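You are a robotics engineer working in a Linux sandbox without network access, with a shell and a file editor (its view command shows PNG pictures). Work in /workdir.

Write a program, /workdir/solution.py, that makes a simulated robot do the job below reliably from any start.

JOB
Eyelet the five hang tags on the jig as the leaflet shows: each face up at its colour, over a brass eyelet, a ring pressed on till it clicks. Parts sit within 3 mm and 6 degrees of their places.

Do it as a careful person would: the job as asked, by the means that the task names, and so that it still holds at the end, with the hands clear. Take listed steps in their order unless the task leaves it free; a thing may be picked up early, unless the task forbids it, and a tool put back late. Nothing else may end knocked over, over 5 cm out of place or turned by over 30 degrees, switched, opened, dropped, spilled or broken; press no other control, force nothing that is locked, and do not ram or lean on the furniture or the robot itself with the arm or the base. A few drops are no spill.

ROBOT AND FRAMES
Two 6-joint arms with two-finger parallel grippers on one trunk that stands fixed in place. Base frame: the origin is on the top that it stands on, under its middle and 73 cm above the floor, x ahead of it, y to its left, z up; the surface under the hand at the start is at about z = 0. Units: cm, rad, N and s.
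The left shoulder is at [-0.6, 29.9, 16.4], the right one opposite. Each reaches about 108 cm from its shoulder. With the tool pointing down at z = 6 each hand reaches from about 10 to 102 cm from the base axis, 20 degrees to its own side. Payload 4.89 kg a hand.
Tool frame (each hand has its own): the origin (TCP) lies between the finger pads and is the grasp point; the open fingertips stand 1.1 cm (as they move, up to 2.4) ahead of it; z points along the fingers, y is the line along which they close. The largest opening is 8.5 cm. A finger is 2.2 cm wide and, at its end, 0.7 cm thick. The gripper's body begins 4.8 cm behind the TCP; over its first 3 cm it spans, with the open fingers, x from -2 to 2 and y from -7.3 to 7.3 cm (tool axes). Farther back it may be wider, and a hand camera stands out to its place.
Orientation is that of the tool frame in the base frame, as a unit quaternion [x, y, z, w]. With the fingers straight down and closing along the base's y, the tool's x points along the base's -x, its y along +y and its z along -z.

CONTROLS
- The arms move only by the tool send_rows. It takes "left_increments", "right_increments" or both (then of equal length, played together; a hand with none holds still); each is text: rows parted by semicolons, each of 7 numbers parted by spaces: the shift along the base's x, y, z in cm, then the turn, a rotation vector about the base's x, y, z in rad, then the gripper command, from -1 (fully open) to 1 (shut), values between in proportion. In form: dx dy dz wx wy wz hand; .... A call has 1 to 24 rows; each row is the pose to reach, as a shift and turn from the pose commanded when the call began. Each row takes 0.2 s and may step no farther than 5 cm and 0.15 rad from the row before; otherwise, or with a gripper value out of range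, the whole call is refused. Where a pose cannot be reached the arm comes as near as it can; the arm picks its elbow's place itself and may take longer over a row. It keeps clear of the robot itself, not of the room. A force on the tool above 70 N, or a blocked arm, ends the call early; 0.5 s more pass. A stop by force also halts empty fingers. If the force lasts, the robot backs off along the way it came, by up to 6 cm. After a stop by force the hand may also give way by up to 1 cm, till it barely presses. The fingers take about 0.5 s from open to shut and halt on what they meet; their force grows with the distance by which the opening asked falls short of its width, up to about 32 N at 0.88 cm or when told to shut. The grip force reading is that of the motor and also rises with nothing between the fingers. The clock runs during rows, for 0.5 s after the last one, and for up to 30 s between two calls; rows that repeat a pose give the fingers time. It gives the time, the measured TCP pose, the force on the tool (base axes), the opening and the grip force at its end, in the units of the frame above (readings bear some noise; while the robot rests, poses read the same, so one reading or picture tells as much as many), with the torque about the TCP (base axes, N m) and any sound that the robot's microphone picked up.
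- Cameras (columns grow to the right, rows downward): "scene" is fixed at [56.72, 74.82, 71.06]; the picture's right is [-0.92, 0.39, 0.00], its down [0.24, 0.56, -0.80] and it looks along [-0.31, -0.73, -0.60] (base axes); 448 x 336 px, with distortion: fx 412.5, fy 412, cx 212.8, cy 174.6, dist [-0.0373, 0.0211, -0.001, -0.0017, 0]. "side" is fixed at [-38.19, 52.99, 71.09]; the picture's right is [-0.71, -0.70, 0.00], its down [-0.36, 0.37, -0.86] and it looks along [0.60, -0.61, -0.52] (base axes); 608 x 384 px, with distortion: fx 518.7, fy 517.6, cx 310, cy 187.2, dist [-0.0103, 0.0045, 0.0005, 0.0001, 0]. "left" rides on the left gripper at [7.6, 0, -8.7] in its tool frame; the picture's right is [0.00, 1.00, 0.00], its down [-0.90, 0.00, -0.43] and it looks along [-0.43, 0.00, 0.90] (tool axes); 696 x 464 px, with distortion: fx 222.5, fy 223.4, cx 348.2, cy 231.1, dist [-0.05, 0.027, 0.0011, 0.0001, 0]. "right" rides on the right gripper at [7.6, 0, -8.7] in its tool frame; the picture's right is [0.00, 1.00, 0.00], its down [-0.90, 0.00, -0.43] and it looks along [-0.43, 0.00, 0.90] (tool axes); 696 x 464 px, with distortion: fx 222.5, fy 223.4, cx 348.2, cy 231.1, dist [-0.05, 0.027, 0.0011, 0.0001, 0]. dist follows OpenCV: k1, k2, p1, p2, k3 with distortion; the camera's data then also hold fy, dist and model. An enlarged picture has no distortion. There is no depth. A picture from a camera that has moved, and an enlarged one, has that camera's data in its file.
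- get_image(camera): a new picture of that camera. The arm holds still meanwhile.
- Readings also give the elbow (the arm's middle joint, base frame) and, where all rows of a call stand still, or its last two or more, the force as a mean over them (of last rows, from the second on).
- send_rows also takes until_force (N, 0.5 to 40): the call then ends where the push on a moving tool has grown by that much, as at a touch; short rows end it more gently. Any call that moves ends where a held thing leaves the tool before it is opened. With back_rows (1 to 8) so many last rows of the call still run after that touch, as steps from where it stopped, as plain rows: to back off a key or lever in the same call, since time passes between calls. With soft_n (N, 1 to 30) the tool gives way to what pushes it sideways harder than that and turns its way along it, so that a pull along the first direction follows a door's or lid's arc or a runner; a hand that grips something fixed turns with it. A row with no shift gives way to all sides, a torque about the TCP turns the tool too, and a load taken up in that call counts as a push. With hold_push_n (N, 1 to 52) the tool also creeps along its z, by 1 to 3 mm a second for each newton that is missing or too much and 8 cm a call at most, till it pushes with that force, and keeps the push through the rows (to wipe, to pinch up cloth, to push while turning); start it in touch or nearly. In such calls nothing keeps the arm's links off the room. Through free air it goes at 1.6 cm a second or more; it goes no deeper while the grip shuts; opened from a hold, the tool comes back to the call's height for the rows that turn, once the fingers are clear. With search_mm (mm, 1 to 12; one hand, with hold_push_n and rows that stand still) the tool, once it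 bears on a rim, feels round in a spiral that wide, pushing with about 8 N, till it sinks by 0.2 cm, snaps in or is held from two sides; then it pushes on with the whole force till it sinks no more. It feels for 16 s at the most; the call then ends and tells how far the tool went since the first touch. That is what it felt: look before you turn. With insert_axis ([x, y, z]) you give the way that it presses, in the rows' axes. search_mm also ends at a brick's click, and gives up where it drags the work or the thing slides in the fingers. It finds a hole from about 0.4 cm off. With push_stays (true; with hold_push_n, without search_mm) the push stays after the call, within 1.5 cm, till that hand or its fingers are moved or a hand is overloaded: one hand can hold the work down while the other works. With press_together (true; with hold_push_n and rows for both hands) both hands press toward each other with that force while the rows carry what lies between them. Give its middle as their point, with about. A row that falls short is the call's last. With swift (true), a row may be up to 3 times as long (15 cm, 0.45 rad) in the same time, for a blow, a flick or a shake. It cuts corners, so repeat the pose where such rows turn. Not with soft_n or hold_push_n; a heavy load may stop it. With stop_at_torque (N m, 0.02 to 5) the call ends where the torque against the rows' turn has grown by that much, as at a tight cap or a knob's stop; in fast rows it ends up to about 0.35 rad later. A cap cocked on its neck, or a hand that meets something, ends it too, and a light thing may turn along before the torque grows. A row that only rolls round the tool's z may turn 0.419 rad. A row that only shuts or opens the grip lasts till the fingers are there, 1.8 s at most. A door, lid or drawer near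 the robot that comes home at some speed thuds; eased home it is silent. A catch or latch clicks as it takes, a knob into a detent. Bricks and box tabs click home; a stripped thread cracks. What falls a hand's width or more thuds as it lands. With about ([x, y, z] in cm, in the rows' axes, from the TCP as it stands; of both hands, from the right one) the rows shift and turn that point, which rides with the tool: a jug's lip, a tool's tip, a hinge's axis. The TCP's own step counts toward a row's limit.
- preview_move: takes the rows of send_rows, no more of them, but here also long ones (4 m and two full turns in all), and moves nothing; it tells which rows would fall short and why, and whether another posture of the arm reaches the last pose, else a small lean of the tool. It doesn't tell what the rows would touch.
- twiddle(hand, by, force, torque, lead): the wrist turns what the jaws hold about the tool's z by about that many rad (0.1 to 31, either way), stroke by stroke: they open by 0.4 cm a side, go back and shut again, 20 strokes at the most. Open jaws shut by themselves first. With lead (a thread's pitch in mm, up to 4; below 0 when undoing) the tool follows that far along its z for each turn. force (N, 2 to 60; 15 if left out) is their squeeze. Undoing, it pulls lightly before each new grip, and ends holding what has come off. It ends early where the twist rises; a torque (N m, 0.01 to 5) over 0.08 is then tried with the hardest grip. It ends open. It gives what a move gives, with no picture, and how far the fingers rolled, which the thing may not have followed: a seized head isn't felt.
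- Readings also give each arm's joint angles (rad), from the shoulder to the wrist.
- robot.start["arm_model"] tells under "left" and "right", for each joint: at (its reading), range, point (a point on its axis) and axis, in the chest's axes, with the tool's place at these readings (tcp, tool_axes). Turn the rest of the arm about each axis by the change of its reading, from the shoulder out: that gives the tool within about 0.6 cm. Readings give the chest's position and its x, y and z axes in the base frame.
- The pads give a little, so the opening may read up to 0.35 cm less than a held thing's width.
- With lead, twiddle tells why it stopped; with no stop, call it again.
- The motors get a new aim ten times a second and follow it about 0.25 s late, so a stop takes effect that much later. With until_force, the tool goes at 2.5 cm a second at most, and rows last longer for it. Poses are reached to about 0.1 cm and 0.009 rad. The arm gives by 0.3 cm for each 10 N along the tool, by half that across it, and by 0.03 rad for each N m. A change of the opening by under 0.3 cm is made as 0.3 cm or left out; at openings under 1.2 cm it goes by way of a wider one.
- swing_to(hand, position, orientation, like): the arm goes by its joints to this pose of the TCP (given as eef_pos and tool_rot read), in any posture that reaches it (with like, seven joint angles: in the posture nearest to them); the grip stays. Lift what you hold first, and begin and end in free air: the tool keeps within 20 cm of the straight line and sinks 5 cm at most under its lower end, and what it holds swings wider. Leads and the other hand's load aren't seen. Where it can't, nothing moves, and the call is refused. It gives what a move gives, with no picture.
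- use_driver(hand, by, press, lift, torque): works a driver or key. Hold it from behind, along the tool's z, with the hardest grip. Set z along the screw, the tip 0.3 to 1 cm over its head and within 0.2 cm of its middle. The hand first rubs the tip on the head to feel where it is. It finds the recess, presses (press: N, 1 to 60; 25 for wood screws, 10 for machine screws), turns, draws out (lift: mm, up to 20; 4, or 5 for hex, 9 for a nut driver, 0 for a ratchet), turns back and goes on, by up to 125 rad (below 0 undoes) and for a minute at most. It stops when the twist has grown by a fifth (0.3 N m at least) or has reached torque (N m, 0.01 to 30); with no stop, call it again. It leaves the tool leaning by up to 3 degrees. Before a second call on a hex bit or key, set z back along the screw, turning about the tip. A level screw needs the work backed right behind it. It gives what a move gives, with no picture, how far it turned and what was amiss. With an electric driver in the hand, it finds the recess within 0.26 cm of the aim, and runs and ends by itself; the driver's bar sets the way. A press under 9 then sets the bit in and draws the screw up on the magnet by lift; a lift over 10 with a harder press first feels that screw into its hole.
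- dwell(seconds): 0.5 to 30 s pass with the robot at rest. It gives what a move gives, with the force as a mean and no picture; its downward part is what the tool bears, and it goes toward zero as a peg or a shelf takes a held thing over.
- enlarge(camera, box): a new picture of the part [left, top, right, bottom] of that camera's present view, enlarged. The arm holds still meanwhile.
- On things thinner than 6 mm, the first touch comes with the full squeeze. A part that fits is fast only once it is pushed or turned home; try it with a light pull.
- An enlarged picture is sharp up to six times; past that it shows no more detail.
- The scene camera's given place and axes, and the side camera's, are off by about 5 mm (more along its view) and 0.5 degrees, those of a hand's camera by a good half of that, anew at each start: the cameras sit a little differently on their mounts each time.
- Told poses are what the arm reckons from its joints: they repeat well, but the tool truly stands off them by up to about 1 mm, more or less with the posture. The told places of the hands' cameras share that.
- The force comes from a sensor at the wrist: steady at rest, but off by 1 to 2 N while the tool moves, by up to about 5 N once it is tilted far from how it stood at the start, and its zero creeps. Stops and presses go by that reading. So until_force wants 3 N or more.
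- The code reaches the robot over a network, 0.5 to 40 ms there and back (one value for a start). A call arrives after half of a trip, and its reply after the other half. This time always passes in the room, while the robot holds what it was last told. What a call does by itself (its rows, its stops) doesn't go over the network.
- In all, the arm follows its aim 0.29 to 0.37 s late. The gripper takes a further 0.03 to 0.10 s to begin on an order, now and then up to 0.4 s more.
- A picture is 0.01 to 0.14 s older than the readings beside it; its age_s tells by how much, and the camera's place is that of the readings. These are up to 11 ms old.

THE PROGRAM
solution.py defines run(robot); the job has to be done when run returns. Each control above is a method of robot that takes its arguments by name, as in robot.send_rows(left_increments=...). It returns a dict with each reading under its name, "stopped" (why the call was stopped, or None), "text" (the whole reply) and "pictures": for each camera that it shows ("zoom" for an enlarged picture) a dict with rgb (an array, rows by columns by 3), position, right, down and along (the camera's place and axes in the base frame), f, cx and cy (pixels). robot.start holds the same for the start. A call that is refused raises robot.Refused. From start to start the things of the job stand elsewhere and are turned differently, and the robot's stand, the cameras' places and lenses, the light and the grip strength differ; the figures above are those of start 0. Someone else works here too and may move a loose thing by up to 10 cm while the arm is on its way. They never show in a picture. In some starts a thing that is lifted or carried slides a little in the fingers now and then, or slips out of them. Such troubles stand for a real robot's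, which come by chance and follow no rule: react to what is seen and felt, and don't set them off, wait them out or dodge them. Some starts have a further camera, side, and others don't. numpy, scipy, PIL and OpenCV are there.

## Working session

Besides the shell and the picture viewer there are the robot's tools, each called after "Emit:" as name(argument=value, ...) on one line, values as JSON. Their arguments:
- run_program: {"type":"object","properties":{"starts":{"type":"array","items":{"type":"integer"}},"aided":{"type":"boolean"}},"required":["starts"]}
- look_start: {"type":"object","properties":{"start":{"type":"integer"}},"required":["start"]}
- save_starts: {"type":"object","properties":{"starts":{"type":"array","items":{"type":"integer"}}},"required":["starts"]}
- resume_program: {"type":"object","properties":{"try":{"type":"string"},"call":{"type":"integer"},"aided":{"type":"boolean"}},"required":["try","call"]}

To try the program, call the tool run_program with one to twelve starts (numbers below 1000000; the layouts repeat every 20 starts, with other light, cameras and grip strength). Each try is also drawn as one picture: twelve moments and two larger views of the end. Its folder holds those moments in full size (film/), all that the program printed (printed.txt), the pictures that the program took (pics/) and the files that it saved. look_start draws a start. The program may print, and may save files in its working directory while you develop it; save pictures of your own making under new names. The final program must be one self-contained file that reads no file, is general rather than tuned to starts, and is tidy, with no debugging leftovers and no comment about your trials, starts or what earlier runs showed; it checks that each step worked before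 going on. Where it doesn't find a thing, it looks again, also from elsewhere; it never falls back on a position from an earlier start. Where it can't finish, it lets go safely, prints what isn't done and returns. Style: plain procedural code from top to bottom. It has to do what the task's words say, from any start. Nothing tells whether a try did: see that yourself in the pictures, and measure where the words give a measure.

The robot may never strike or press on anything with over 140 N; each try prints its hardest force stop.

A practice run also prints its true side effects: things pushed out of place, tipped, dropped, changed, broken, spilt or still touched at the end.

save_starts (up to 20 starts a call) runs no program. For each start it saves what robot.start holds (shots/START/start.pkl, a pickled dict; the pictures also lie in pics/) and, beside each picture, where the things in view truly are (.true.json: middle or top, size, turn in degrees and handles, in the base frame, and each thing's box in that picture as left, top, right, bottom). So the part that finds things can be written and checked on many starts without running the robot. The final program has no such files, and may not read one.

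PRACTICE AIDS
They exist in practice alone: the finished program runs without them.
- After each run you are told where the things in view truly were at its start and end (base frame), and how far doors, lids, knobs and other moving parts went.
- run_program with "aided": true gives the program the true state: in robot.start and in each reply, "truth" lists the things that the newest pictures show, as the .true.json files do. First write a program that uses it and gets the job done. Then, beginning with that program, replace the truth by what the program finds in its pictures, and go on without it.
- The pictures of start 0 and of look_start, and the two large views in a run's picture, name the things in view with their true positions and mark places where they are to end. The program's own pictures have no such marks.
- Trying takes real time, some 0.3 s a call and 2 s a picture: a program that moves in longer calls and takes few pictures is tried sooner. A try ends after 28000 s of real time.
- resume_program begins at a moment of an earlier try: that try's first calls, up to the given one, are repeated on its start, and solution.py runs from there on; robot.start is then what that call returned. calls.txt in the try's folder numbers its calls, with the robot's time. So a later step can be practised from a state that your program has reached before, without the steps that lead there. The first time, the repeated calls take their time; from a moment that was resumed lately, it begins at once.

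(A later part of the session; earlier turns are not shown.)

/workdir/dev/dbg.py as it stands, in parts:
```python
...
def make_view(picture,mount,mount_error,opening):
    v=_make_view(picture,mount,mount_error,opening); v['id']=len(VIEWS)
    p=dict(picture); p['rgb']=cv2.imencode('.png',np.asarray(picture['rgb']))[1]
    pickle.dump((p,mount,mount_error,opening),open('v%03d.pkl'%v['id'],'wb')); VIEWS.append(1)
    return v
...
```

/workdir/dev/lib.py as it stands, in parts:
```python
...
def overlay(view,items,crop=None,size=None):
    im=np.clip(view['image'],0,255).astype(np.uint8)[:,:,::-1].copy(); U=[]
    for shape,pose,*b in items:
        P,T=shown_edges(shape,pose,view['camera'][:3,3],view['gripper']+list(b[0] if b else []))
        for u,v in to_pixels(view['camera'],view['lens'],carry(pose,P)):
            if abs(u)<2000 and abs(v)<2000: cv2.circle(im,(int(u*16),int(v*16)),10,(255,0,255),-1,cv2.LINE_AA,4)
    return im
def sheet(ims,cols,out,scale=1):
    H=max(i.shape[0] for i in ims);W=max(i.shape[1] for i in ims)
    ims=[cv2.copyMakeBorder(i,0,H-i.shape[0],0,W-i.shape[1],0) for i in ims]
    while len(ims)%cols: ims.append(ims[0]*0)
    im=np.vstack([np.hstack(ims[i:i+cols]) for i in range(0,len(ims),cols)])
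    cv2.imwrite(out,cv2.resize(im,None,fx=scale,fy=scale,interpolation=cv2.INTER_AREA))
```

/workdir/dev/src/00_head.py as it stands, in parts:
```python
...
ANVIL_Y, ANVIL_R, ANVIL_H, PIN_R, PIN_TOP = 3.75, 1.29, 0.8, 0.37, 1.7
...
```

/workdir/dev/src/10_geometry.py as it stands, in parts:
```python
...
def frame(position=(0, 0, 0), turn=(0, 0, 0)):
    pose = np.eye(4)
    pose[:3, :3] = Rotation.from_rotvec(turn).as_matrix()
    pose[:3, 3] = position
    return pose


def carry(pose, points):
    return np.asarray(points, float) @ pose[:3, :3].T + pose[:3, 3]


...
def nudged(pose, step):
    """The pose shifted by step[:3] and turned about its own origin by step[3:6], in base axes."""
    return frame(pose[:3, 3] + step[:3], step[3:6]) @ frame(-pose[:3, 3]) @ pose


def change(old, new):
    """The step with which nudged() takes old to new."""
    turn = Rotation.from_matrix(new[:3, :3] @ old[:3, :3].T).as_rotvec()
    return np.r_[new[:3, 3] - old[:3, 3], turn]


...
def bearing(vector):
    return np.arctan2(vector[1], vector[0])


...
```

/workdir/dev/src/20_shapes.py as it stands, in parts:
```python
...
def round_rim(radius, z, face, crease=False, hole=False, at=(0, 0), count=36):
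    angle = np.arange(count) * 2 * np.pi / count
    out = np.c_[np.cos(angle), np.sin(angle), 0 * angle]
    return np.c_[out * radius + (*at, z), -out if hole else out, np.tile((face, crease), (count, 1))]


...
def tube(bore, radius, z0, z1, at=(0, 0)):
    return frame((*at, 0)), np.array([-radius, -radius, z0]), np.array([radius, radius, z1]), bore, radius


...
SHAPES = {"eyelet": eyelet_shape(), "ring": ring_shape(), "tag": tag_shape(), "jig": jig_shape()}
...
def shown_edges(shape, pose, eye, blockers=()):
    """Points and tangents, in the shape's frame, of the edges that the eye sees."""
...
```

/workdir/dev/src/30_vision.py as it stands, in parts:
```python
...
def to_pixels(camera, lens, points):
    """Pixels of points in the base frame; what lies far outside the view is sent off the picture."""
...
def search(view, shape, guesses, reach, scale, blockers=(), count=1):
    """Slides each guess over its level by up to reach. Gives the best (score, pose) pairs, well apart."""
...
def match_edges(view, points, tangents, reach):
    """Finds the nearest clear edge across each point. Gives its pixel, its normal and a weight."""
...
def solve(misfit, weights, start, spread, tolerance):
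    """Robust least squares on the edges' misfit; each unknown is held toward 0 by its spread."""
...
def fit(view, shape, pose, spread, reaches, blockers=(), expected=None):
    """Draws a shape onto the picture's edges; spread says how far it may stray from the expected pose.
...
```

```bash
cd /workdir; cat dev/src/30_vision.py dev/src/40_motion.py; cat dev/dbg.py dev/exp1.py dev/lib.py dev/mont.py
```

```text
# ---------------------------------------------------------------- fitting shapes to pictures

def camera_pose(picture):
    pose = frame(picture["position"])
    pose[:3, :3] = Rotation.from_matrix(np.c_[picture["right"], picture["down"], picture["along"]]).as_matrix()
    return pose


def lens_of(picture):
    dist = picture.get("dist")
    return (picture["f"], picture.get("fy") or picture["f"], picture["cx"], picture["cy"],
            np.zeros(5) if dist is None else np.array(dist, float))


def to_pixels(camera, lens, points):
    """Pixels of points in the base frame; what lies far outside the view is sent off the picture."""
    fx, fy, cx, cy, (k1, k2, p1, p2, k3) = lens
    local = (points - camera[:3, 3]) @ camera[:3, :3]
    depth = np.maximum(local[..., 2], 0.01)
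    x, y = np.clip(local[..., 0] / depth, -3, 3), np.clip(local[..., 1] / depth, -3, 3)
    r2 = x * x + y * y
    bend = 1 + r2 * (k1 + r2 * (k2 + r2 * k3))
    return np.stack([fx * (x * bend + 2 * p1 * x * y + p2 * (r2 + 2 * x * x)) + cx,
                     fy * (y * bend + 2 * p2 * x * y + p1 * (r2 + 2 * y * y)) + cy], -1)


def make_view(picture, mount, mount_error, opening):
    """A hand camera's picture with the camera's corrected pose and the gripper that blocks its sight."""
    told = camera_pose(picture)
    tool = told @ inv(mount)
    image = cv2.GaussianBlur(np.asarray(picture["rgb"], np.float32), (0, 0), 0.9)
    return dict(image=image, lens=lens_of(picture), told=told, camera=told @ mount_error, tool=tool,
                opening=opening, gripper=solids_at(gripper_solids(opening), tool))


def sample(image, pixels):
    pixels = pixels.astype(np.float32)
    return cv2.remap(image, pixels[..., 0], pixels[..., 1], cv2.INTER_CUBIC, borderMode=cv2.BORDER_REPLICATE)


def in_picture(view, pixels, margin=3):
    height, width = view["image"].shape[:2]
    return ((pixels > margin) & (pixels < (width - 1 - margin, height - 1 - margin))).all(-1)


def colour_at(view, points, blockers=()):
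    """Median colour of the points that can be seen, or None."""
    pixels = to_pixels(view["camera"], view["lens"], points)
    seen = in_picture(view, pixels) & ~hidden(points, view["camera"][:3, 3], view["gripper"] + list(blockers))
    return np.median(sample(view["image"], pixels[None, seen])[0], axis=0) if seen.mean() > 0.3 else None


def plan_view(view, centre, half, scale):
    """The picture laid out on the level plane through centre: image, its points, and where it is valid."""
    steps = np.arange(-half, half + 1) / scale
    points = centre + np.stack([*np.meshgrid(steps, steps), np.zeros((len(steps),) * 2)], -1)
    pixels = to_pixels(view["camera"], view["lens"], points)
    shrink = view["lens"][0] / np.linalg.norm(view["camera"][:3, 3] - centre) / scale
    image = cv2.GaussianBlur(view["image"], (0, 0), 0.4 * shrink) if shrink > 1.5 else view["image"]
    coarse = points[::3, ::3]
    free = ~hidden(coarse.reshape(-1, 3), view["camera"][:3, 3], view["gripper"]).reshape(coarse.shape[:2])
    free = free.repeat(3, 0).repeat(3, 1)[:len(steps), :len(steps)]
    return sample(image, pixels), points, in_picture(view, pixels) & free


def edge_maps(image, valid):
    """For eight directions, how plainly (0 to 1) an edge runs across that direction at each pixel."""
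    tone = cv2.GaussianBlur(np.sqrt(np.maximum(image, 0) + 8), (0, 0), 0.8)
    gx, gy = cv2.Sobel(tone, cv2.CV_32F, 1, 0) / 8, cv2.Sobel(tone, cv2.CV_32F, 0, 1) / 8
    xx, xy, yy = (gx * gx).sum(2), (gx * gy).sum(2), (gy * gy).sum(2)
    floor = 0.02 + 4 * np.median((xx + yy)[valid]) if valid.any() else 1.0
    maps = []
    for angle in np.arange(8) * np.pi / 8:
        c, s = np.cos(angle), np.sin(angle)
        across = xx * c * c + 2 * xy * c * s + yy * s * s
        maps.append(np.where(valid, across / (across + 3 * (xx + yy - across) + floor), 0.2).astype(np.float32))
    return maps


def search(view, shape, guesses, reach, scale, blockers=(), count=1):
    """Slides each guess over its level by up to reach. Gives the best (score, pose) pairs, well apart."""
    eye = view["camera"][:3, 3]
    centre = carry(guesses[0], (0, 0, shape["level"]))
    slide = int(np.ceil(reach * scale))
    half = slide + int((1.15 * shape["size"] + 1.0) * scale)
    image, _, valid = plan_view(view, centre, half, scale)
    maps = edge_maps(image, valid)
    best = np.zeros((2 * slide + 1,) * 2, np.float32)
    which = np.zeros(best.shape, int)
    for index, guess in enumerate(guesses):
        points, tangents = shown_edges(shape, guess, eye, blockers)
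        if len(points) < 12:
            continue
        ends = carry(guess, np.stack([points, points + 0.01 * tangents]))
        cast = (eye + (ends - eye) * (centre[2] - eye[2]) / (ends[..., 2:] - eye[2]) - centre)[..., :2] * scale
        run = cast[1] - cast[0]
        turns = np.round(np.arctan2(run[:, 0], -run[:, 1]) * 8 / np.pi).astype(int) % 8
        cells = np.clip(np.round(cast[0]).astype(int) + half - slide, 0, 2 * (half - slide))
        total = np.zeros_like(best)
        for (column, row), turn in zip(cells, turns):
            total += maps[turn][row:row + len(best), column:column + len(best)]
        total /= len(cells) + 8
        which[total > best] = index
        best = np.maximum(best, total)
    found = []
    for _ in range(count):
        row, column = np.unravel_index(best.argmax(), best.shape)
        shift = np.array([column - slide, row - slide, 0]) / scale
        found.append((float(best[row, column]), shifted(guesses[which[row, column]], shift)))
        cv2.circle(best, (int(column), int(row)), int(1.5 * scale), 0, -1)
    return found


def match_edges(view, points, tangents, reach):
    """Finds the nearest clear edge across each point. Gives its pixel, its normal and a weight."""
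    pixels = to_pixels(view["camera"], view["lens"], points)
    run = to_pixels(view["camera"], view["lens"], points + 0.01 * tangents) - pixels
    run /= np.linalg.norm(run, axis=1, keepdims=True) + 1e-12
    normals = run[:, ::-1] * (1, -1)
    offsets = np.arange(-reach - 1, reach + 1.01, 0.5)
    across = pixels[:, None] + offsets[:, None] * normals[:, None]
    profile = sum(sample(view["image"], across + along * run[:, None]) for along in (-1.5, 0, 1.5)) / 3
    slope = np.linalg.norm(profile[:, 2:] - profile[:, :-2], axis=2)
    before, here, after = slope[:, :-2], slope[:, 1:-1], slope[:, 2:]
    offsets = offsets[2:-2]
    contrast = here / np.sqrt(np.maximum(profile[:, 2:-2].mean(2), 0) + 20)
    merit = np.sqrt(contrast) * np.exp(-0.7 * (offsets / reach) ** 2) * ((here >= before) & (here >= after))
    pick = np.arange(len(points)), merit.argmax(1)
    a, b, c = before[pick], here[pick], after[pick]
    offset = offsets[pick[1]] + 0.5 * np.clip((a - c) / (2 * (a - 2 * b + c) - 1e-6), -0.5, 0.5)
    weights = (merit[pick] > 0) * contrast[pick] ** 2 / (contrast[pick] ** 2 + 0.3 ** 2)
    return pixels + offset[:, None] * normals, normals, weights * in_picture(view, pixels, reach + 2)


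def solve(misfit, weights, start, spread, tolerance):
    """Robust least squares on the edges' misfit; each unknown is held toward 0 by its spread."""
    unknowns = start.copy()
    for _ in range(3):
        errors = misfit(unknowns)
        slopes = np.stack([(misfit(unknowns + step) - errors) / 1e-4 for step in 1e-4 * np.eye(len(spread))], 1)
        trust = weights / (1 + (errors / tolerance) ** 2) / EDGE_ERROR ** 2
        normal = slopes.T @ (slopes * trust[:, None]) + np.diag(spread ** -2.0)
        unknowns = unknowns - np.linalg.solve(normal, slopes.T @ (trust * errors) + unknowns / spread ** 2)
    return unknowns


def fit(view, shape, pose, spread, reaches, blockers=(), expected=None):
    """Draws a shape onto the picture's edges; spread says how far it may stray from the expected pose.

    Gives the pose and the share of its edges that the picture confirms.
    """
    expected = pose if expected is None else expected
    step = change(expected, pose)
    blockers = view["gripper"] + list(blockers)
    for reach in reaches:
        points, tangents = shown_edges(shape, pose, view["camera"][:3, 3], blockers)
        inside = in_picture(view, to_pixels(view["camera"], view["lens"], carry(pose, points)), reach + 2)
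        if inside.sum() < 20:
            return pose, 0.0
        points, tangents = points[inside], tangents[inside]
        pixels, normals, weights = match_edges(view, carry(pose, points), tangents @ pose[:3, :3].T, reach)

        def misfit(trial):
            drawn = to_pixels(view["camera"], view["lens"], carry(nudged(expected, trial), points))
            return ((drawn - pixels) * normals).sum(1)

        step = solve(misfit, weights, step, np.array(spread, float), 0.2 + 0.25 * reach)
        pose = nudged(expected, step)
    return pose, float(np.mean(weights * np.exp(-(misfit(step) / 1.5) ** 2)))


# ---------------------------------------------------------------- the robot: readings, pictures, moves

def tool_now(job, hand):
    reading = job["reading"]
    return frame(reading[hand + "_eef_pos"], Rotation.from_quat(reading[hand + "_tool_rot"]).as_rotvec())


def opening_now(job, hand):
    return job["reading"][hand + "_width"]


def look(job, hand, centre=None, radius=0.0):
    """A picture from a hand's camera; with centre, enlarged to show radius around that point."""
    arm = job[hand]
    if centre is None:
        picture = job["robot"].get_image(camera=hand)["pictures"][hand]
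    else:
        camera = tool_now(job, hand) @ arm["mount"] @ arm["mount_error"]
        ball = centre + radius * np.vstack([camera[:3, :3].T, -camera[:3, :3].T])
        pixels = to_pixels(camera, arm["lens"], ball)
        size = np.array(arm["picture_size"])
        half = size / 2 * np.clip((np.ptp(pixels, axis=0) / size).max(), 1 / 6, 0.95)
        middle = np.clip((pixels.min(0) + pixels.max(0)) / 2, half, size - half)
        box = [int(round(value)) for value in (*(middle - half), *(middle + half))]
        picture = job["robot"].enlarge(camera=hand, box=box)["pictures"]["zoom"]
    return make_view(picture, arm["mount"], arm["mount_error"], opening_now(job, hand))


def rows_text(origin, poses, opening):
    grip = np.clip(1 - 2 * opening / FULL_OPENING, -1, 1)
    return ";".join(" ".join("%.4f" % value for value in (*change(origin, pose), grip)) for pose in poses)


def play(job, hand, poses, **options):
    """One call through the poses. Gives the reason why it did not run out, or None."""
    rows = rows_text(tool_now(job, hand), poses, job[hand]["opening"])
    reply = job["robot"].send_rows(**{hand + "_increments": rows}, **options)
    job["reading"] = reply
    return reply["stopped"] or next((name for name in reply if "out of reach" in name), None)


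def steps_through(start, waypoints, stride):
    poses = []
    for goal in waypoints:
        step = change(start, goal)
        count = max(1, int(np.ceil(max(np.linalg.norm(step[:3]) / stride, np.linalg.norm(step[3:]) / 0.14))))
        poses += [nudged(start, step * (index + 1) / count) for index in range(count)]
        start = goal
    return poses


def move(job, hand, waypoints, stride=3.5, rest=1, **options):
    """Straight moves through the waypoints. Gives the reason why the hand did not arrive, or None."""
    poses = steps_through(tool_now(job, hand), waypoints, stride) + [waypoints[-1]] * rest
    while poses:
        count = len(poses) if len(poses) <= 21 else 18
        trouble = play(job, hand, poses[:count], **options)
        if trouble:
            return trouble
        poses = poses[count:]
    return None


def set_opening(job, hand, opening):
    job[hand]["opening"] = opening
    play(job, hand, [tool_now(job, hand)] * 3)
    return opening_now(job, hand)


def new_job(robot):
    job = dict(robot=robot, reading=robot.start)
    for hand in HANDS:
        picture = robot.start["pictures"][hand]
        model = robot.start["arm_model"][hand]
        job[hand] = dict(mount=inv(tool_now(job, hand)) @ camera_pose(picture), mount_error=np.eye(4),
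                         lens=lens_of(picture), picture_size=np.shape(picture["rgb"])[1::-1], opening=FULL_OPENING,
                         foot=np.array(model["point"][0][:2]) + robot.start["chest position"][:2])
    return job


# ---- development hooks
import pickle
np.set_printoptions(precision=3,suppress=True,linewidth=170)
VIEWS=[]
_make_view=make_view
def make_view(picture,mount,mount_error,opening):
    v=_make_view(picture,mount,mount_error,opening); v['id']=len(VIEWS)
    p=dict(picture); p['rgb']=cv2.imencode('.png',np.asarray(picture['rgb']))[1]
    pickle.dump((p,mount,mount_error,opening),open('v%03d.pkl'%v['id'],'wb')); VIEWS.append(1)
    return v
_play=play
def play(job,hand,poses,**o):
    t=_play(job,hand,poses,**o); r=job['reading']
    extra={k:v for k,v in r.items() if not any(s in k for s in ('eef_pos','tool_rot','_force','_ft_','_width','joint','_elbow','chest','truth','pictures','text','stopped')) and k!='t'}
    print('   t%.1f %s n%d'%(r['t'],hand[0],len(poses)),np.round(poses[-1][:3,3],2),'err',np.round(change(poses[-1],tool_now(job,hand))[:3],2),'F',r[hand+'_force'],'w',r[hand+'_width'],r[hand+'_grasp_force'],o or '',t or '',extra or '')
    return t


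def run(robot):
    job=new_job(robot)
    for h,y in (('left',40),('right',-42)):
        t=tool_now(job,h); move(job,h,[shifted(t,(0,0,38-t[2,3])),tool_pose((38,t[1,3],38),0),tool_pose((40,y,35),0)])
    J=[t for t in robot.start['truth'] if 'jig' in t['name']][0]
    jig=frame((*J['centre'][:2],2.2),(0,0,np.radians(J['yaw'])))
    for h,y in (('left',40),('right',-42)):
        c=jig[:3,3]; head=-0.8 if h=='left' else 0.6
        move(job,h,[tool_pose(c+(0,0,22),0)])
        look(job,h)
        for yaw,z in ((head+2.3,12),(head+0.8,7),(head-0.8,12),(head-2.3,7)):
            move(job,h,[tool_pose(c+(0,0,z),wrapped(head+0.0) if 0 else yaw)]); v=look(job,h); print('told-read',change(tool_now(job,h),v['tool']))
            if z==7: look(job,h,carry(jig,(0,ANVIL_Y,.8)),2)
        move(job,h,[tool_pose(c+(0,0,8),0)])
        if robot.start['t']==0 and abs(J['yaw']-41)<2:
            for d in ((.03,0,0),(.03,0,0),(.05,0,0),(-.05,0,0),(-.1,0,0),(0,.05,0),(0,.05,0),(0,-.1,0),(0,0,-1),(0,0,-.2),(0,0,.2)):
                a=tool_now(job,h); play(job,h,[shifted(a,d)]*2); print(d,change(a,tool_now(job,h)))
            for w in (1.2,4.2):
                set_opening(job,h,w)
                move(job,h,[tool_pose(c+(0,0,3.2),0)])
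                move(job,h,[tool_pose(c+(0,0,1.7),0)],stride=.1,until_force=4)
                print(job['reading']['text']); r=robot.dwell(seconds=0.5); job['reading']=r; print('touch',w,r[h+'_eef_pos'],r[h+'_force'],finger_tip(r[h+'_width']))
                move(job,h,[tool_pose(c+(0,0,5),0)])
            set_opening(job,h,8.5)
        move(job,h,[tool_pose(c+(0,0,22),0),tool_pose((40,y,35),0)])
import os; os.environ.setdefault('OMP_NUM_THREADS','1'); os.environ.setdefault('OPENBLAS_NUM_THREADS','1')
import glob,pickle,time,sys
exec(compile(''.join(open(f).read() for f in sorted(glob.glob('/workdir/dev/src/*.py'))),'src','exec'))
np.set_printoptions(precision=3,suppress=True,linewidth=170)
def overlay(view,items,crop=None,size=None):
    im=np.clip(view['image'],0,255).astype(np.uint8)[:,:,::-1].copy(); U=[]
    for shape,pose,*b in items:
        P,T=shown_edges(shape,pose,view['camera'][:3,3],view['gripper']+list(b[0] if b else []))
        for u,v in to_pixels(view['camera'],view['lens'],carry(pose,P)):
            if abs(u)<2000 and abs(v)<2000: cv2.circle(im,(int(u*16),int(v*16)),10,(255,0,255),-1,cv2.LINE_AA,4)
    return im
def sheet(ims,cols,out,scale=1):
    H=max(i.shape[0] for i in ims);W=max(i.shape[1] for i in ims)
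    ims=[cv2.copyMakeBorder(i,0,H-i.shape[0],0,W-i.shape[1],0) for i in ims]
    while len(ims)%cols: ims.append(ims[0]*0)
    im=np.vstack([np.hstack(ims[i:i+cols]) for i in range(0,len(ims),cols)])
    cv2.imwrite(out,cv2.resize(im,None,fx=scale,fy=scale,interpolation=cv2.INTER_AREA))
import sys,cv2,numpy as np
# mont.py out cols scale[r] files...
out,cols,sc=sys.argv[1],int(sys.argv[2]),sys.argv[3]
rot=sc.endswith('r'); sc=float(sc.rstrip('r'))
ims=[]
for f in sys.argv[4:]:
    im=cv2.imread(f)
    if rot: im=im[::-1,::-1].copy()
    im=cv2.resize(im,None,fx=sc,fy=sc,interpolation=cv2.INTER_AREA if sc<1 else cv2.INTER_CUBIC)
    cv2.putText(im,f.split('/')[-1][:-4],(3,14),0,0.45,(255,0,255),1)
    ims.append(im)
H=max(i.shape[0] for i in ims);W=max(i.shape[1] for i in ims)
ims=[cv2.copyMakeBorder(i,0,H-i.shape[0],0,W-i.shape[1],0) for i in ims]
while len(ims)%cols: ims.append(ims[0]*0)
cv2.imwrite(out,np.vstack([np.hstack(ims[i:i+cols]) for i in range(0,len(ims),cols)]))
```

```bash
cd /workdir; grep -E '^\(|^touch|told-read' runs/007_start0/printed.txt; ls runs/007_start0 runs/007_start0/pics | head -60; cat dev/t1.py; nproc; free -g
```

```text
told-read [ 0.016  0.023 -0.027 -0.001 -0.     0.001]
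told-read [-0.029  0.017 -0.034  0.001  0.     0.001]
told-read [-0.018  0.094 -0.011  0.002 -0.     0.002]
told-read [ 0.014  0.057 -0.027 -0.    -0.003  0.002]
(0.03, 0, 0) [ 0.07  -0.03   0.02   0.     0.002  0.   ]
(0.03, 0, 0) [-0.01   0.     0.    -0.    -0.002 -0.   ]
(0.05, 0, 0) [0. 0. 0. 0. 0. 0.]
(-0.05, 0, 0) [0. 0. 0. 0. 0. 0.]
(-0.1, 0, 0) [-0.06  0.04  0.01  0.    0.    0.  ]
(0, 0.05, 0) [0. 0. 0. 0. 0. 0.]
(0, 0.05, 0) [0. 0. 0. 0. 0. 0.]
(0, -0.1, 0) [0. 0. 0. 0. 0. 0.]
(0, 0, -1) [ 0.02  -0.02  -0.95   0.     0.002  0.   ]
(0, 0, -0.2) [-0.01   0.    -0.22  -0.    -0.002 -0.   ]
(0, 0, 0.2) [-0.02 -0.01  0.11  0.    0.    0.  ]
touch 1.2 [26.71, 0.66, 4.66] [0.1, 0.0, 0.3] 2.4499456519170684
touch 4.2 [26.71, 0.67, 4.65] [-2.3, 0.6, 0.8] 2.231509739664209
told-read [ 0.026 -0.004 -0.     0.001 -0.001  0.001]
told-read [-0.001 -0.03  -0.024  0.    -0.002  0.   ]
told-read [-0.041  0.014 -0.024 -0.001  0.    -0.   ]
told-read [ 0.003  0.021 -0.017  0.001 -0.     0.001]
(0.03, 0, 0) [ 0.01   0.    -0.01  -0.    -0.    -0.002]
(0.03, 0, 0) [ 0.1  -0.01 -0.04  0.    0.    0.  ]
(0.05, 0, 0) [0.   0.   0.01 0.   0.   0.  ]
(-0.05, 0, 0) [0. 0. 0. 0. 0. 0.]
(-0.1, 0, 0) [-0.11  0.04  0.    0.    0.    0.  ]
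(0, 0.05, 0) [0. 0. 0. 0. 0. 0.]
(0, 0.05, 0) [0.04 0.11 0.04 0.   0.   0.  ]
(0, -0.1, 0) [-0.04 -0.11 -0.04  0.    0.    0.  ]
(0, 0, -1) [ 0.03 -0.01 -0.91  0.    0.    0.  ]
(0, 0, -0.2) [-0.03 -0.01 -0.23  0.    0.    0.  ]
(0, 0, 0.2) [-0.01  0.02  0.21  0.    0.    0.  ]
touch 1.2 [26.7, 0.7, 4.61] [-0.3, 0.1, 0.9] 2.449782604586021
touch 4.2 [26.69, 0.69, 4.44] [-0.5, 0.4, 1.1] 2.2385444838874413
runs/007_start0:
calls.txt
film
film.png
pics
printed.txt
solution.py
v000.pkl
v001.pkl
v002.pkl
v003.pkl
v004.pkl
v005.pkl
v006.pkl
v007.pkl
v008.pkl
v009.pkl
v010.pkl
v011.pkl
v012.pkl
v013.pkl

runs/007_start0/pics:
000_left.json
000_left.png
000_right.json
000_right.png
000_scene.json
000_scene.png
000_side.json
000_side.png
005_left.json
005_left.png
008_left.json
008_left.png
010_left.json
010_left.png
011_zoom.json
011_zoom.png
014_left.json
014_left.png
016_left.json
016_left.png
017_zoom.json
017_zoom.png
050_right.json
050_right.png
054_right.json
054_right.png
056_right.json
056_right.png
057_zoom.json
057_zoom.png
060_right.json
060_right.png
062_right.json
062_right.png
063_zoom.json
063_zoom.png
exec(open('/workdir/dev/lib.py').read())
L=pickle.load(open('runs/004_start0/log.pkl','rb'))
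mount=frame((7.63,0,-8.65)); mount[:3,:3]=Rotation.from_matrix(np.array([[0,1,0],[-.9027,0,-.4302],[-.4302,0,.9027]]).T).as_matrix()
ims=[]
for i in (0,3,6,9):
    v=make_view(L[i]['cam'],mount,np.eye(4),8.5)
    t=time.time()
    r=search(v,SHAPES['jig'],[frame((25,0,2.2),(0,0,a)) for a in np.arange(0,2*np.pi,0.035)],15,3,count=3)
    t1=time.time()
    p,s=fit(v,SHAPES['jig'],r[0][1],[1,1,1,.02,.02,.1],(8,5,3,2,2))
    print([round(x[0],2) for x in r],p[:3,3],change(np.eye(4),p)[3:],s,t1-t,time.time()-t1)
    ims.append(overlay(v,[(SHAPES['jig'],p)]))
sheet(ims,2,'dev/m.png')
2
               total        used        free      shared  buff/cache   available
Mem:               3           0           3           0           0           3
Swap:              0           0           0
```

View /workdir/start0/pics/000_scene.png

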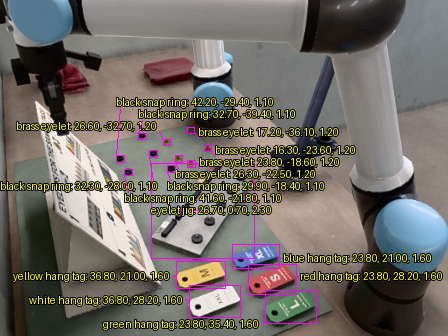

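```bash
cd /workdir; cat >> dev/lib.py <<'EOF'
def load_view(f,mount_error=None):
    p,mount,me,op=pickle.load(open(f,'rb')); p['rgb']=cv2.imdecode(p['rgb'],1)
    return make_view(p,mount,me if mount_error is None else mount_error,op)
EOF
cat > dev/t2.py <<'EOF'
exec(open('/workdir/dev/lib.py').read())
import json
J=SHAPES['jig']
def matches(view,shape,pose,reach=2):
    P,T=shown_edges(shape,pose,view['camera'][:3,3],view['gripper'])
    return (P,)+match_edges(view,carry(pose,P),T@pose[:3,:3].T,reach)
for run in sys.argv[1:]:
  for h,base in (('left',0),('right',7)):
    V=[load_view(f'{run}/v{base+i:03d}.pkl') for i in range(7)]
    r=search(V[0],J,[frame((25,0,2.2),(0,0,a)) for a in np.arange(0,2*np.pi,0.035)],15,3,count=2)
    p0,s=fit(V[0],J,r[0][1],[1,1,1,.02,.02,.1],(8,5,3,2,2))
    W=[V[i] for i in (0,1,2,4,5)]; M=[];S=[]
    for v in W:
        g=search(v,J,[p0],2,6)[0][1]
        p,s=fit(v,J,g,[1,1,1,.02,.02,.1],(8,5,3,2,2)); S.append(s); M.append(matches(v,J,p))
    def mis(u):
        e=frame(u[:3],u[3:6]); jp=nudged(p0,u[6:])
        return np.concatenate([((to_pixels(v['told']@e,v['lens'],carry(jp,m[0]))-m[1])*m[2]).sum(1) for v,m in zip(W,M)])
    w=np.concatenate([m[3] for m in M]); u=np.zeros(12)
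    for tol in (20,3,1): u=solve(mis,w,u,np.array([.3,.3,.5,.01,.01,.01,2,2,2,.05,.05,.1]),tol)
    e=frame(u[:3],u[3:6]); jp=nudged(p0,u[6:])
    print(run,h,np.round(S,2),'e',u[:6],'jig',jp[:3,3],'tilt',jp[:2,2],'yaw %.2f'%np.degrees(bearing(jp[:3,0])),'res %.2f'%np.median(abs(mis(u))))
    for i in range(7):
        v=load_view(f'{run}/v{base+i:03d}.pkl',e)
        p,s=fit(v,J,jp,[1,1,1,.02,.02,.1] if i not in(3,6) else [.3,.3,.3,.001,.001,.001],(5,3,2,2) if i not in(3,6) else (12,8,5,3,2))
        c=(0,ANVIL_Y,.8)
        print('    ',i,carry(p,c)-carry(jp,c),change(jp,p)[3:],round(s,2))
EOF
python3 dev/t2.py runs/007_start0 runs/007_start21 runs/007_start42 runs/007_start8; python3 - <<'EOF'
import json,glob
for s in (0,1,2,8):
    d=json.load(open(glob.glob(f'/workdir/shots/{s}/pics/*scene.true.json')[0]))
    T=d if isinstance(d,list) else d.get('things',d)
    print(s,[t for t in T if 'jig' in t['name']])
EOF
```

```text
runs/007_start0 left [0.92 0.89 0.86 0.87 0.85] e [-0.033 -0.17  -0.187 -0.005  0.003  0.001] jig [26.664  0.754  1.509] tilt [-0.005  0.006] yaw 40.73 res 0.35
     0 [ 0.019 -0.038 -0.16 ] [ 0.003 -0.005  0.002] 0.92
     1 [-0.016 -0.006 -0.01 ] [-0.002 -0.005 -0.   ] 0.89
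     2 [0.003 0.003 0.07 ] [ 0.004  0.004 -0.001] 0.86
     3 [0.018 0.053 0.063] [ 0. -0. -0.] 0.66
     4 [ 0.024  0.009 -0.004] [ 0.004  0.004 -0.001] 0.87
     5 [ 0.    -0.004 -0.008] [-0.005 -0.002  0.001] 0.85
     6 [-0.022 -0.043  0.099] [-0.  0. -0.] 0.73
runs/007_start0 right [0.92 0.87 0.86 0.87 0.84] e [-0.14   0.082  0.111 -0.004 -0.004 -0.001] jig [26.662  0.7    2.172] tilt [-0.005  0.004] yaw 40.89 res 0.36
     0 [ 0.01  -0.017 -0.122] [ 0.    -0.005  0.001] 0.92
     1 [0.021 0.012 0.008] [-0.006  0.001  0.002] 0.87
     2 [-0.001 -0.003  0.028] [-0.004 -0.004 -0.001] 0.85
     3 [-0.03   0.019  0.118] [ 0. -0.  0.] 0.74
     4 [-0.012 -0.026 -0.023] [ 0.004 -0.003  0.001] 0.87
     5 [0.005 0.001 0.058] [ 0.004  0.006 -0.001] 0.84
     6 [ 0.019 -0.001  0.1  ] [-0.  0.  0.] 0.74
runs/007_start21 left [0.94 0.92 0.89 0.94 0.87] e [-0.152  0.077  0.265 -0.003 -0.001  0.001] jig [24.466  0.554  1.824] tilt [-0.01   0.004] yaw 7.78 res 0.27
     0 [ 0.001 -0.018 -0.155] [-0.001 -0.005 -0.   ] 0.94
     1 [0.    0.012 0.006] [-0.003  0.002  0.001] 0.92
     2 [ 0.001 -0.012  0.012] [ 0.003 -0.     0.   ] 0.89
     3 [ 0.147  0.072 -0.201] [-0. -0.  0.] 0.7
     4 [-0.007  0.011 -0.   ] [ 0.003 -0.    -0.   ] 0.94
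     5 [ 0.012 -0.     0.032] [-0.004  0.    -0.   ] 0.87
     6 [-0.151  0.    -0.192] [-0. -0.  0.] 0.63
runs/007_start21 right [0.91 0.89 0.86 0.89 0.89] e [-0.078  0.056  0.076 -0.005 -0.     0.001] jig [24.548  0.604  2.088] tilt [-0.01   0.004] yaw 7.95 res 0.36
     0 [-0.017 -0.03  -0.126] [-0.005 -0.005 -0.001] 0.91
     1 [-0.002  0.008 -0.03 ] [-0.008  0.001  0.   ] 0.89
     2 [ 0.011 -0.01   0.014] [-0.005  0.001  0.   ] 0.86
     3 [ 0.016  0.182 -0.168] [-0.  0. -0.] 0.41
     4 [-0.001  0.    -0.035] [ 0.001 -0.002  0.001] 0.88
     5 [ 0.006 -0.003  0.01 ] [ 0.003 -0.    -0.   ] 0.89
     6 [ 0.034 -0.019  0.055] [ 0.  0. -0.] 0.97
runs/007_start42 left [0.91 0.87 0.86 0.88 0.84] e [-0.009 -0.069 -0.171 -0.001  0.003  0.001] jig [28.942  6.764  2.22 ] tilt [-0.015 -0.006] yaw 143.61 res 0.31
     0 [-0.002 -0.013 -0.109] [-0.002 -0.005 -0.002] 0.91
     1 [ 0.007  0.004 -0.004] [-0.002  0.006  0.001] 0.87
     2 [-0.007  0.017  0.073] [-0.006  0.002  0.   ] 0.86
     3 [0.014 0.043 0.082] [-0.  0.  0.] 0.77
     4 [-0.014 -0.01  -0.034] [-0.003 -0.012  0.003] 0.88
     5 [0.007 0.014 0.006] [ 0.003 -0.003 -0.001] 0.84
     6 [-0.024 -0.026  0.086] [ 0. -0. -0.] 0.77
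runs/007_start42 right [0.89 0.86 0.88 0.86 0.86] e [-0.062 -0.129 -0.254 -0.006 -0.002 -0.001] jig [28.83   6.88   1.488] tilt [-0.018 -0.007] yaw 143.88 res 0.38
     0 [-0.022  0.03  -0.127] [ 0.002 -0.005 -0.001] 0.89
     1 [ 0.004  0.002 -0.029] [ 0.01  -0.    -0.001] 0.86
     2 [ 0.01  -0.009  0.018] [-0.003  0.002  0.001] 0.88
     3 [-0.025 -0.001  0.114] [0. 0. 0.] 0.89
     4 [ 0.014  0.006 -0.028] [-0.003 -0.003 -0.001] 0.86
     5 [0.001 0.016 0.04 ] [-0.    -0.003  0.002] 0.86
     6 [ 0.03  -0.006  0.141] [ 0. -0.  0.] 0.66
runs/007_start8 left [0.9  0.86 0.86 0.87 0.89] e [ 0.172  0.074  0.114 -0.001  0.    -0.002] jig [24.632 -0.974  2.358] tilt [ 0.004 -0.002] yaw -90.01 res 0.32
     0 [ 0.    -0.006 -0.089] [0.002 0.008 0.001] 0.9
     1 [0.016 0.013 0.015] [ 0.002  0.001 -0.001] 0.86
     2 [-0.014  0.001  0.048] [0.    0.001 0.   ] 0.86
     3 [ 0.2    0.027 -0.198] [ 0.  0. -0.] 0.64
     4 [-0.007  0.003 -0.044] [-0.002  0.002 -0.   ] 0.87
     5 [ 0.007 -0.018  0.007] [-0.    -0.001  0.001] 0.89
     6 [-0.004 -0.049  0.046] [-0.  0. -0.] 0.97
runs/007_start8 right [0.93 0.93 0.84 0.89 0.85] e [ 0.088  0.05   0.174 -0.001 -0.    -0.   ] jig [24.667 -0.964  2.36 ] tilt [ 0.006 -0.003] yaw -89.91 res 0.33
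     0 [ 0.026  0.026 -0.079] [-0.001  0.007 -0.001] 0.93
     1 [ 0.009  0.011 -0.024] [-0.001 -0.002 -0.   ] 0.93
     2 [-0.01  -0.012  0.063] [ 0.003  0.001 -0.   ] 0.84
     3 [ 0.025  0.148 -0.17 ] [ 0.  0. -0.] 0.66
     4 [0.001 0.003 0.002] [-0.002  0.004  0.   ] 0.89
     5 [-0.014 -0.004  0.057] [-0.002 -0.006  0.001] 0.85
     6 [ 0.029 -0.039  0.065] [ 0.  0. -0.] 0.78
0 [{'name': 'eyelet jig', 'centre': [26.7, 0.7, 2.3], 'size': [33.0, 12.8, 3.3], 'yaw': 41.0, 'tilt': 0, 'foot_top_z': [0.6, 3.9], 'box': [151, 163, 254, 258]}]
1 [{'name': 'eyelet jig', 'centre': [24.5, 0.5, 2.1], 'size': [33.0, 12.8, 3.3], 'yaw': 8.0, 'tilt': 1, 'foot_top_z': [0.3, 3.9], 'box': [132, 138, 275, 241]}]
2 [{'name': 'eyelet jig', 'centre': [28.9, 6.9, 2.2], 'size': [33.0, 12.8, 3.3], 'yaw': 144.0, 'tilt': 1, 'foot_top_z': [0.3, 4.0], 'box': [179, 139, 298, 235]}]
8 [{'name': 'eyelet jig', 'centre': [24.6, -1.0, 2.3], 'size': [33.0, 12.8, 3.3], 'yaw': -90.0, 'tilt': 0, 'foot_top_z': [0.6, 3.9], 'box': [172, 145, 257, 239]}]
```

```bash
cd /workdir; cat > dev/t3.py <<'EOF'
exec(open('/workdir/dev/lib.py').read())
ims=[]
for run in ('runs/007_start21','runs/007_start8','runs/007_start42'):
    for i in (3,6,10,13):
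        v=load_view(f'{run}/v{i:03d}.pkl'); ims.append(overlay(v,[]))
sheet(ims,4,'dev/m.png',0.55)
ims=[overlay(load_view(f'runs/007_start{s}/v{i:03d}.pkl'),[]) for s,i in ((0,0),(21,7),(42,7),(8,0))]
sheet(ims,2,'dev/m2.png',1)
EOF
python3 dev/t3.py
```

```text
(no output)
```

View /workdir/dev/m.png

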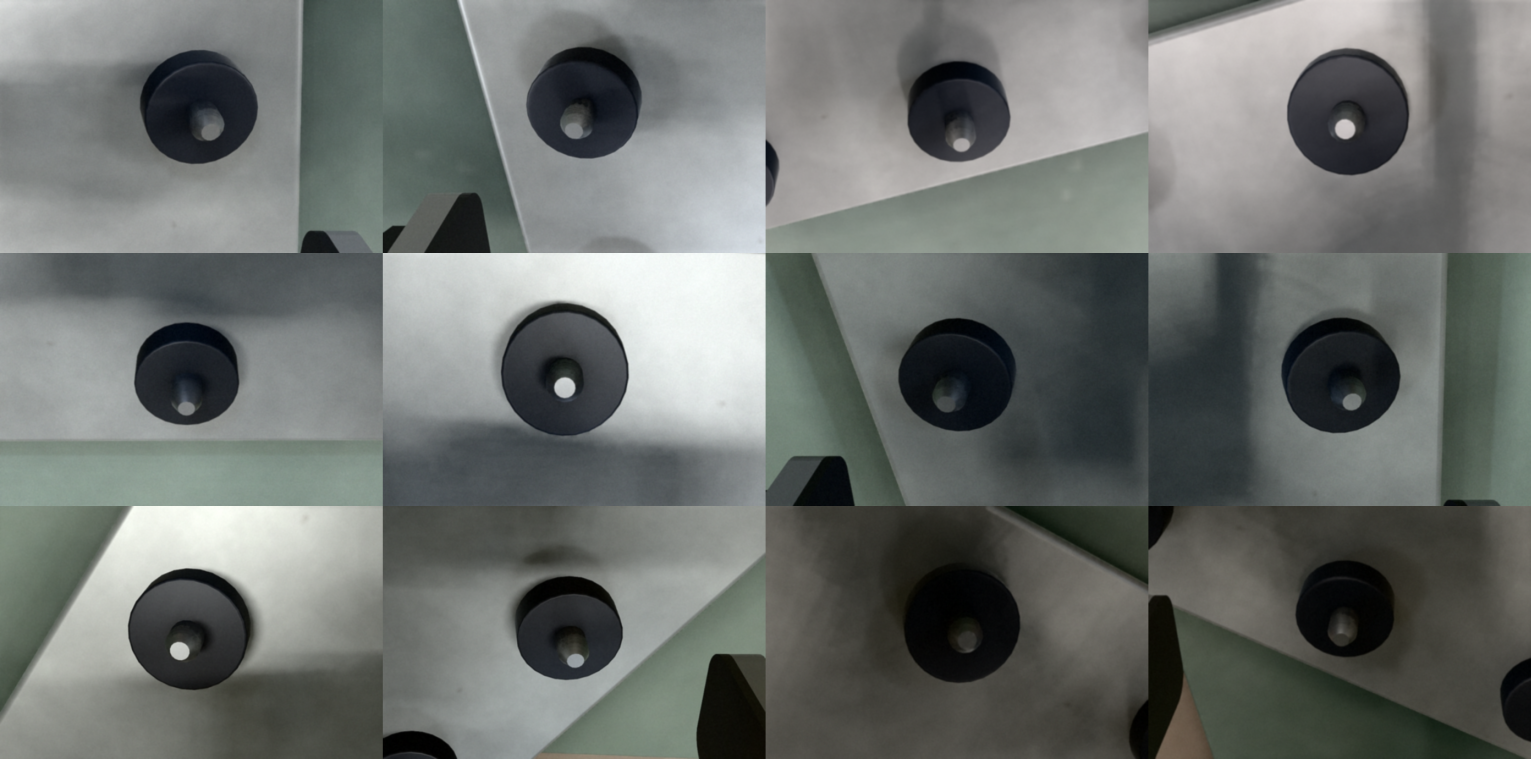

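View /workdir/dev/m2.png

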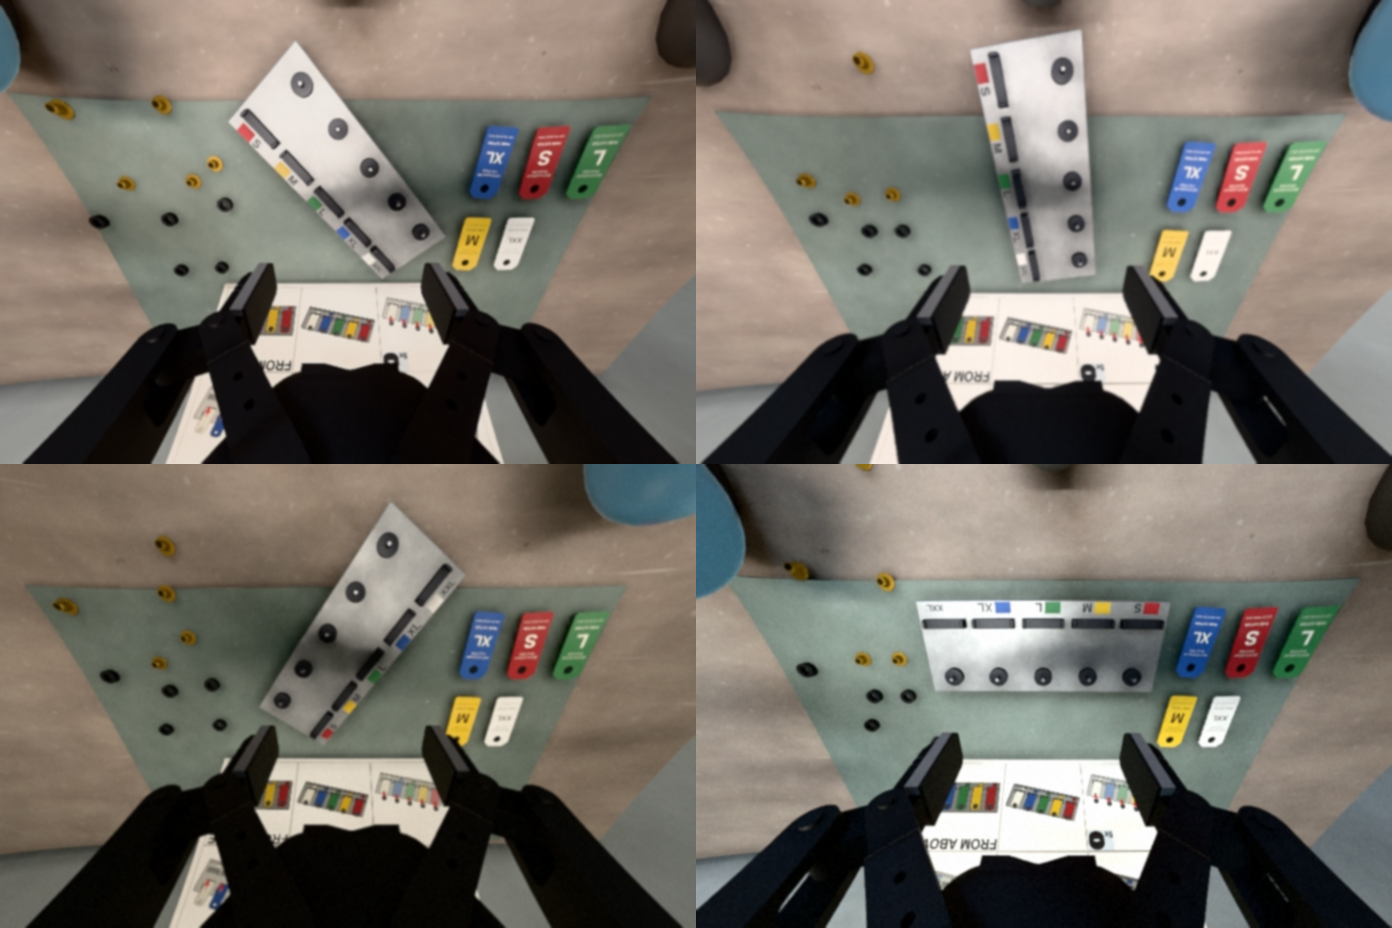

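```bash
cd /workdir; cat > dev/t2.py <<'EOF'
exec(open('/workdir/dev/lib.py').read())
J=SHAPES['jig']
inset=float(sys.argv[1]); first=int(sys.argv[2])
J2=dict(J); r=J['rims'].copy(); pl=r[:,2]==-0.03
if inset<0: r=r[~pl]
else: r[pl,:3]-=inset*r[pl,3:6]
J2['rims']=r
A=dict(rims=np.vstack([round_rim(ANVIL_R,-ANVIL_H,-1,count=60),round_rim(ANVIL_R,0,1,True,count=60),round_rim(.2,PIN_TOP-ANVIL_H,1,True,count=16)]),walls=[(ANVIL_R,-ANVIL_H,0)],
  solids=[tube(-1,ANVIL_R,-ANVIL_H,0),tube(-1,.3,0,.7),tube(-1,.2,0,.9)],size=1.5,level=0)
def matches(view,shape,pose,reach=2):
    P,T=shown_edges(shape,pose,view['camera'][:3,3],view['gripper'])
    return (P,)+match_edges(view,carry(pose,P),T@pose[:3,:3].T,reach)
R=[];Z=[];Z2=[]
for run in sorted(glob.glob('runs/007*')):
  for h,base in (('left',0),('right',7)):
    V=[load_view(f'{run}/v{base+i:03d}.pkl') for i in range(7)]
    r=search(V[0],J,[frame((25,0,2.2),(0,0,a)) for a in np.arange(0,2*np.pi,0.035)],15,3,count=2)
    p0,s=fit(V[0],J,r[0][1],[1,1,1,.02,.02,.1],(8,5,3,2,2))
    W=[V[i] for i in (0,1,2,4,5)[first:]]; M=[];S=[]
    for v in W:
        g=search(v,J,[p0],2,6)[0][1]
        p,s=fit(v,J2,g,[1,1,1,.02,.02,.1],(8,5,3,2,2)); S.append(s); M.append(matches(v,J2,p))
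    def mis(u):
        e=frame(u[:3],u[3:6]); jp=nudged(p0,u[6:])
        return np.concatenate([((to_pixels(v['told']@e,v['lens'],carry(jp,m[0]))-m[1])*m[2]).sum(1) for v,m in zip(W,M)])
    w=np.concatenate([m[3] for m in M]); u=np.zeros(12)
    for tol in (20,3,1): u=solve(mis,w,u,np.array([.3,.3,.5,.01,.01,.01,2,2,2,.05,.05,.1]),tol)
    e=frame(u[:3],u[3:6]); jp=nudged(p0,u[6:]); row=[]
    for i in range(7):
        v=load_view(f'{run}/v{base+i:03d}.pkl',e)
        if i in (3,6):
            a=jp@frame((0,ANVIL_Y,.8)); g=search(v,A,[a],.6,30)[0][1]
            p,s=fit(v,A,g,[.3,.3,.3,.001,.001,.001],(8,5,3,2),expected=a); Z.append(np.r_[(p[:3,3]-a[:3,3])@v['tool'][:3,:3],s])
            p,s=fit(v,A,g,[.3,.3,.001,.001,.001,.001],(8,5,3,2),expected=a); Z2.append(np.r_[(p[:3,3]-a[:3,3])@v['tool'][:3,:3],s])
        else:
            p,s=fit(v,J2,jp,[1,1,1,.02,.02,.1],(5,3,2,2)); row.append(p[2,3]-jp[2,3])
    R.append(row); print(run,h,u[:6],jp[:3,3],jp[:2,2])
print(np.mean(R,0),np.std(R,0)); 
for z in (Z,Z2): print(np.mean(z,0),np.std(z,0))
if len(sys.argv)>3: print(np.c_[Z,Z2])
EOF
python3 dev/t2.py -1 0 v;python3 dev/t2.py -1 1 | tail -3; python3 dev/t2.py 0 1 | tail -3;  python3 dev/t2.py 0.06 1 | tail -3
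```

```text
runs/007_start0 left [-0.051 -0.172 -0.144 -0.005  0.003  0.002] [26.662  0.76   1.54 ] [-0.005  0.004]
runs/007_start0 right [-0.145  0.105  0.103 -0.005 -0.004 -0.001] [26.654  0.711  2.272] [-0.003  0.003]
runs/007_start21 left [-0.157  0.08   0.255 -0.004 -0.001  0.002] [24.465  0.559  1.893] [-0.011  0.004]
runs/007_start21 right [-0.08   0.07   0.072 -0.005 -0.     0.001] [24.548  0.609  2.154] [-0.01   0.004]
runs/007_start42 left [-0.003 -0.065 -0.172 -0.001  0.003  0.   ] [28.937  6.755  2.292] [-0.013 -0.002]
runs/007_start42 right [-0.063 -0.132 -0.231 -0.007 -0.002 -0.001] [28.827  6.874  1.54 ] [-0.016 -0.006]
runs/007_start8 left [ 0.163  0.095  0.138 -0.     0.001 -0.002] [24.635 -0.973  2.39 ] [ 0.003 -0.001]
runs/007_start8 right [ 0.089  0.064  0.194  0.    -0.    -0.   ] [24.669 -0.964  2.393] [ 0.003 -0.003]
[-0.03   0.004  0.011 -0.01   0.005] [0.03  0.021 0.029 0.017 0.019]
[-0.04   0.031 -0.008  0.813] [0.018 0.009 0.016 0.037]
[-0.043  0.031 -0.     0.808] [0.013 0.008 0.    0.037]
[[-0.032  0.037 -0.02   0.734 -0.039  0.041 -0.     0.73 ]
 [-0.083  0.025  0.036  0.822 -0.06   0.031 -0.     0.808]
 [-0.053  0.034  0.004  0.835 -0.05   0.033  0.     0.83 ]
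 [-0.024  0.031 -0.026  0.787 -0.033  0.026 -0.     0.772]
 [-0.046  0.033  0.02   0.768 -0.037  0.028  0.     0.773]
 [-0.029  0.028 -0.012  0.825 -0.035  0.026 -0.     0.82 ]
 [-0.065  0.025  0.001  0.874 -0.065  0.025 -0.     0.872]
 [-0.024  0.038 -0.024  0.87  -0.029  0.037 -0.     0.857]
 [-0.026  0.053 -0.018  0.819 -0.032  0.049  0.     0.812]
 [-0.03   0.02  -0.018  0.806 -0.042  0.024  0.     0.803]
 [-0.02   0.022 -0.025  0.804 -0.027  0.024 -0.     0.793]
 [-0.057  0.02  -0.006  0.807 -0.061  0.02   0.     0.805]
 [-0.058  0.027 -0.004  0.86  -0.061  0.027 -0.     0.865]
 [-0.018  0.047 -0.016  0.839 -0.022  0.047 -0.     0.832]
 [-0.039  0.028 -0.004  0.788 -0.041  0.027 -0.     0.787]
 [-0.045  0.032 -0.008  0.772 -0.048  0.034 -0.     0.769]]
[-0.033  0.003  0.01  -0.011  0.003] [0.031 0.02  0.03  0.018 0.019]
[-0.04   0.033 -0.005  0.814] [0.018 0.009 0.019 0.033]
[-0.04   0.032 -0.     0.809] [0.01  0.008 0.    0.032]
[-0.112 -0.004  0.032 -0.026  0.019] [0.035 0.017 0.023 0.016 0.017]
[-0.028  0.034 -0.067  0.815] [0.021 0.01  0.025 0.034]
[-0.06   0.034 -0.     0.758] [0.024 0.018 0.    0.064]
[-0.061  0.006  0.019 -0.019  0.01 ] [0.023 0.016 0.024 0.019 0.018]
[-0.035  0.033 -0.04   0.814] [0.022 0.01  0.026 0.035]
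[-0.053  0.033 -0.     0.786] [0.02  0.014 0.    0.053]
```

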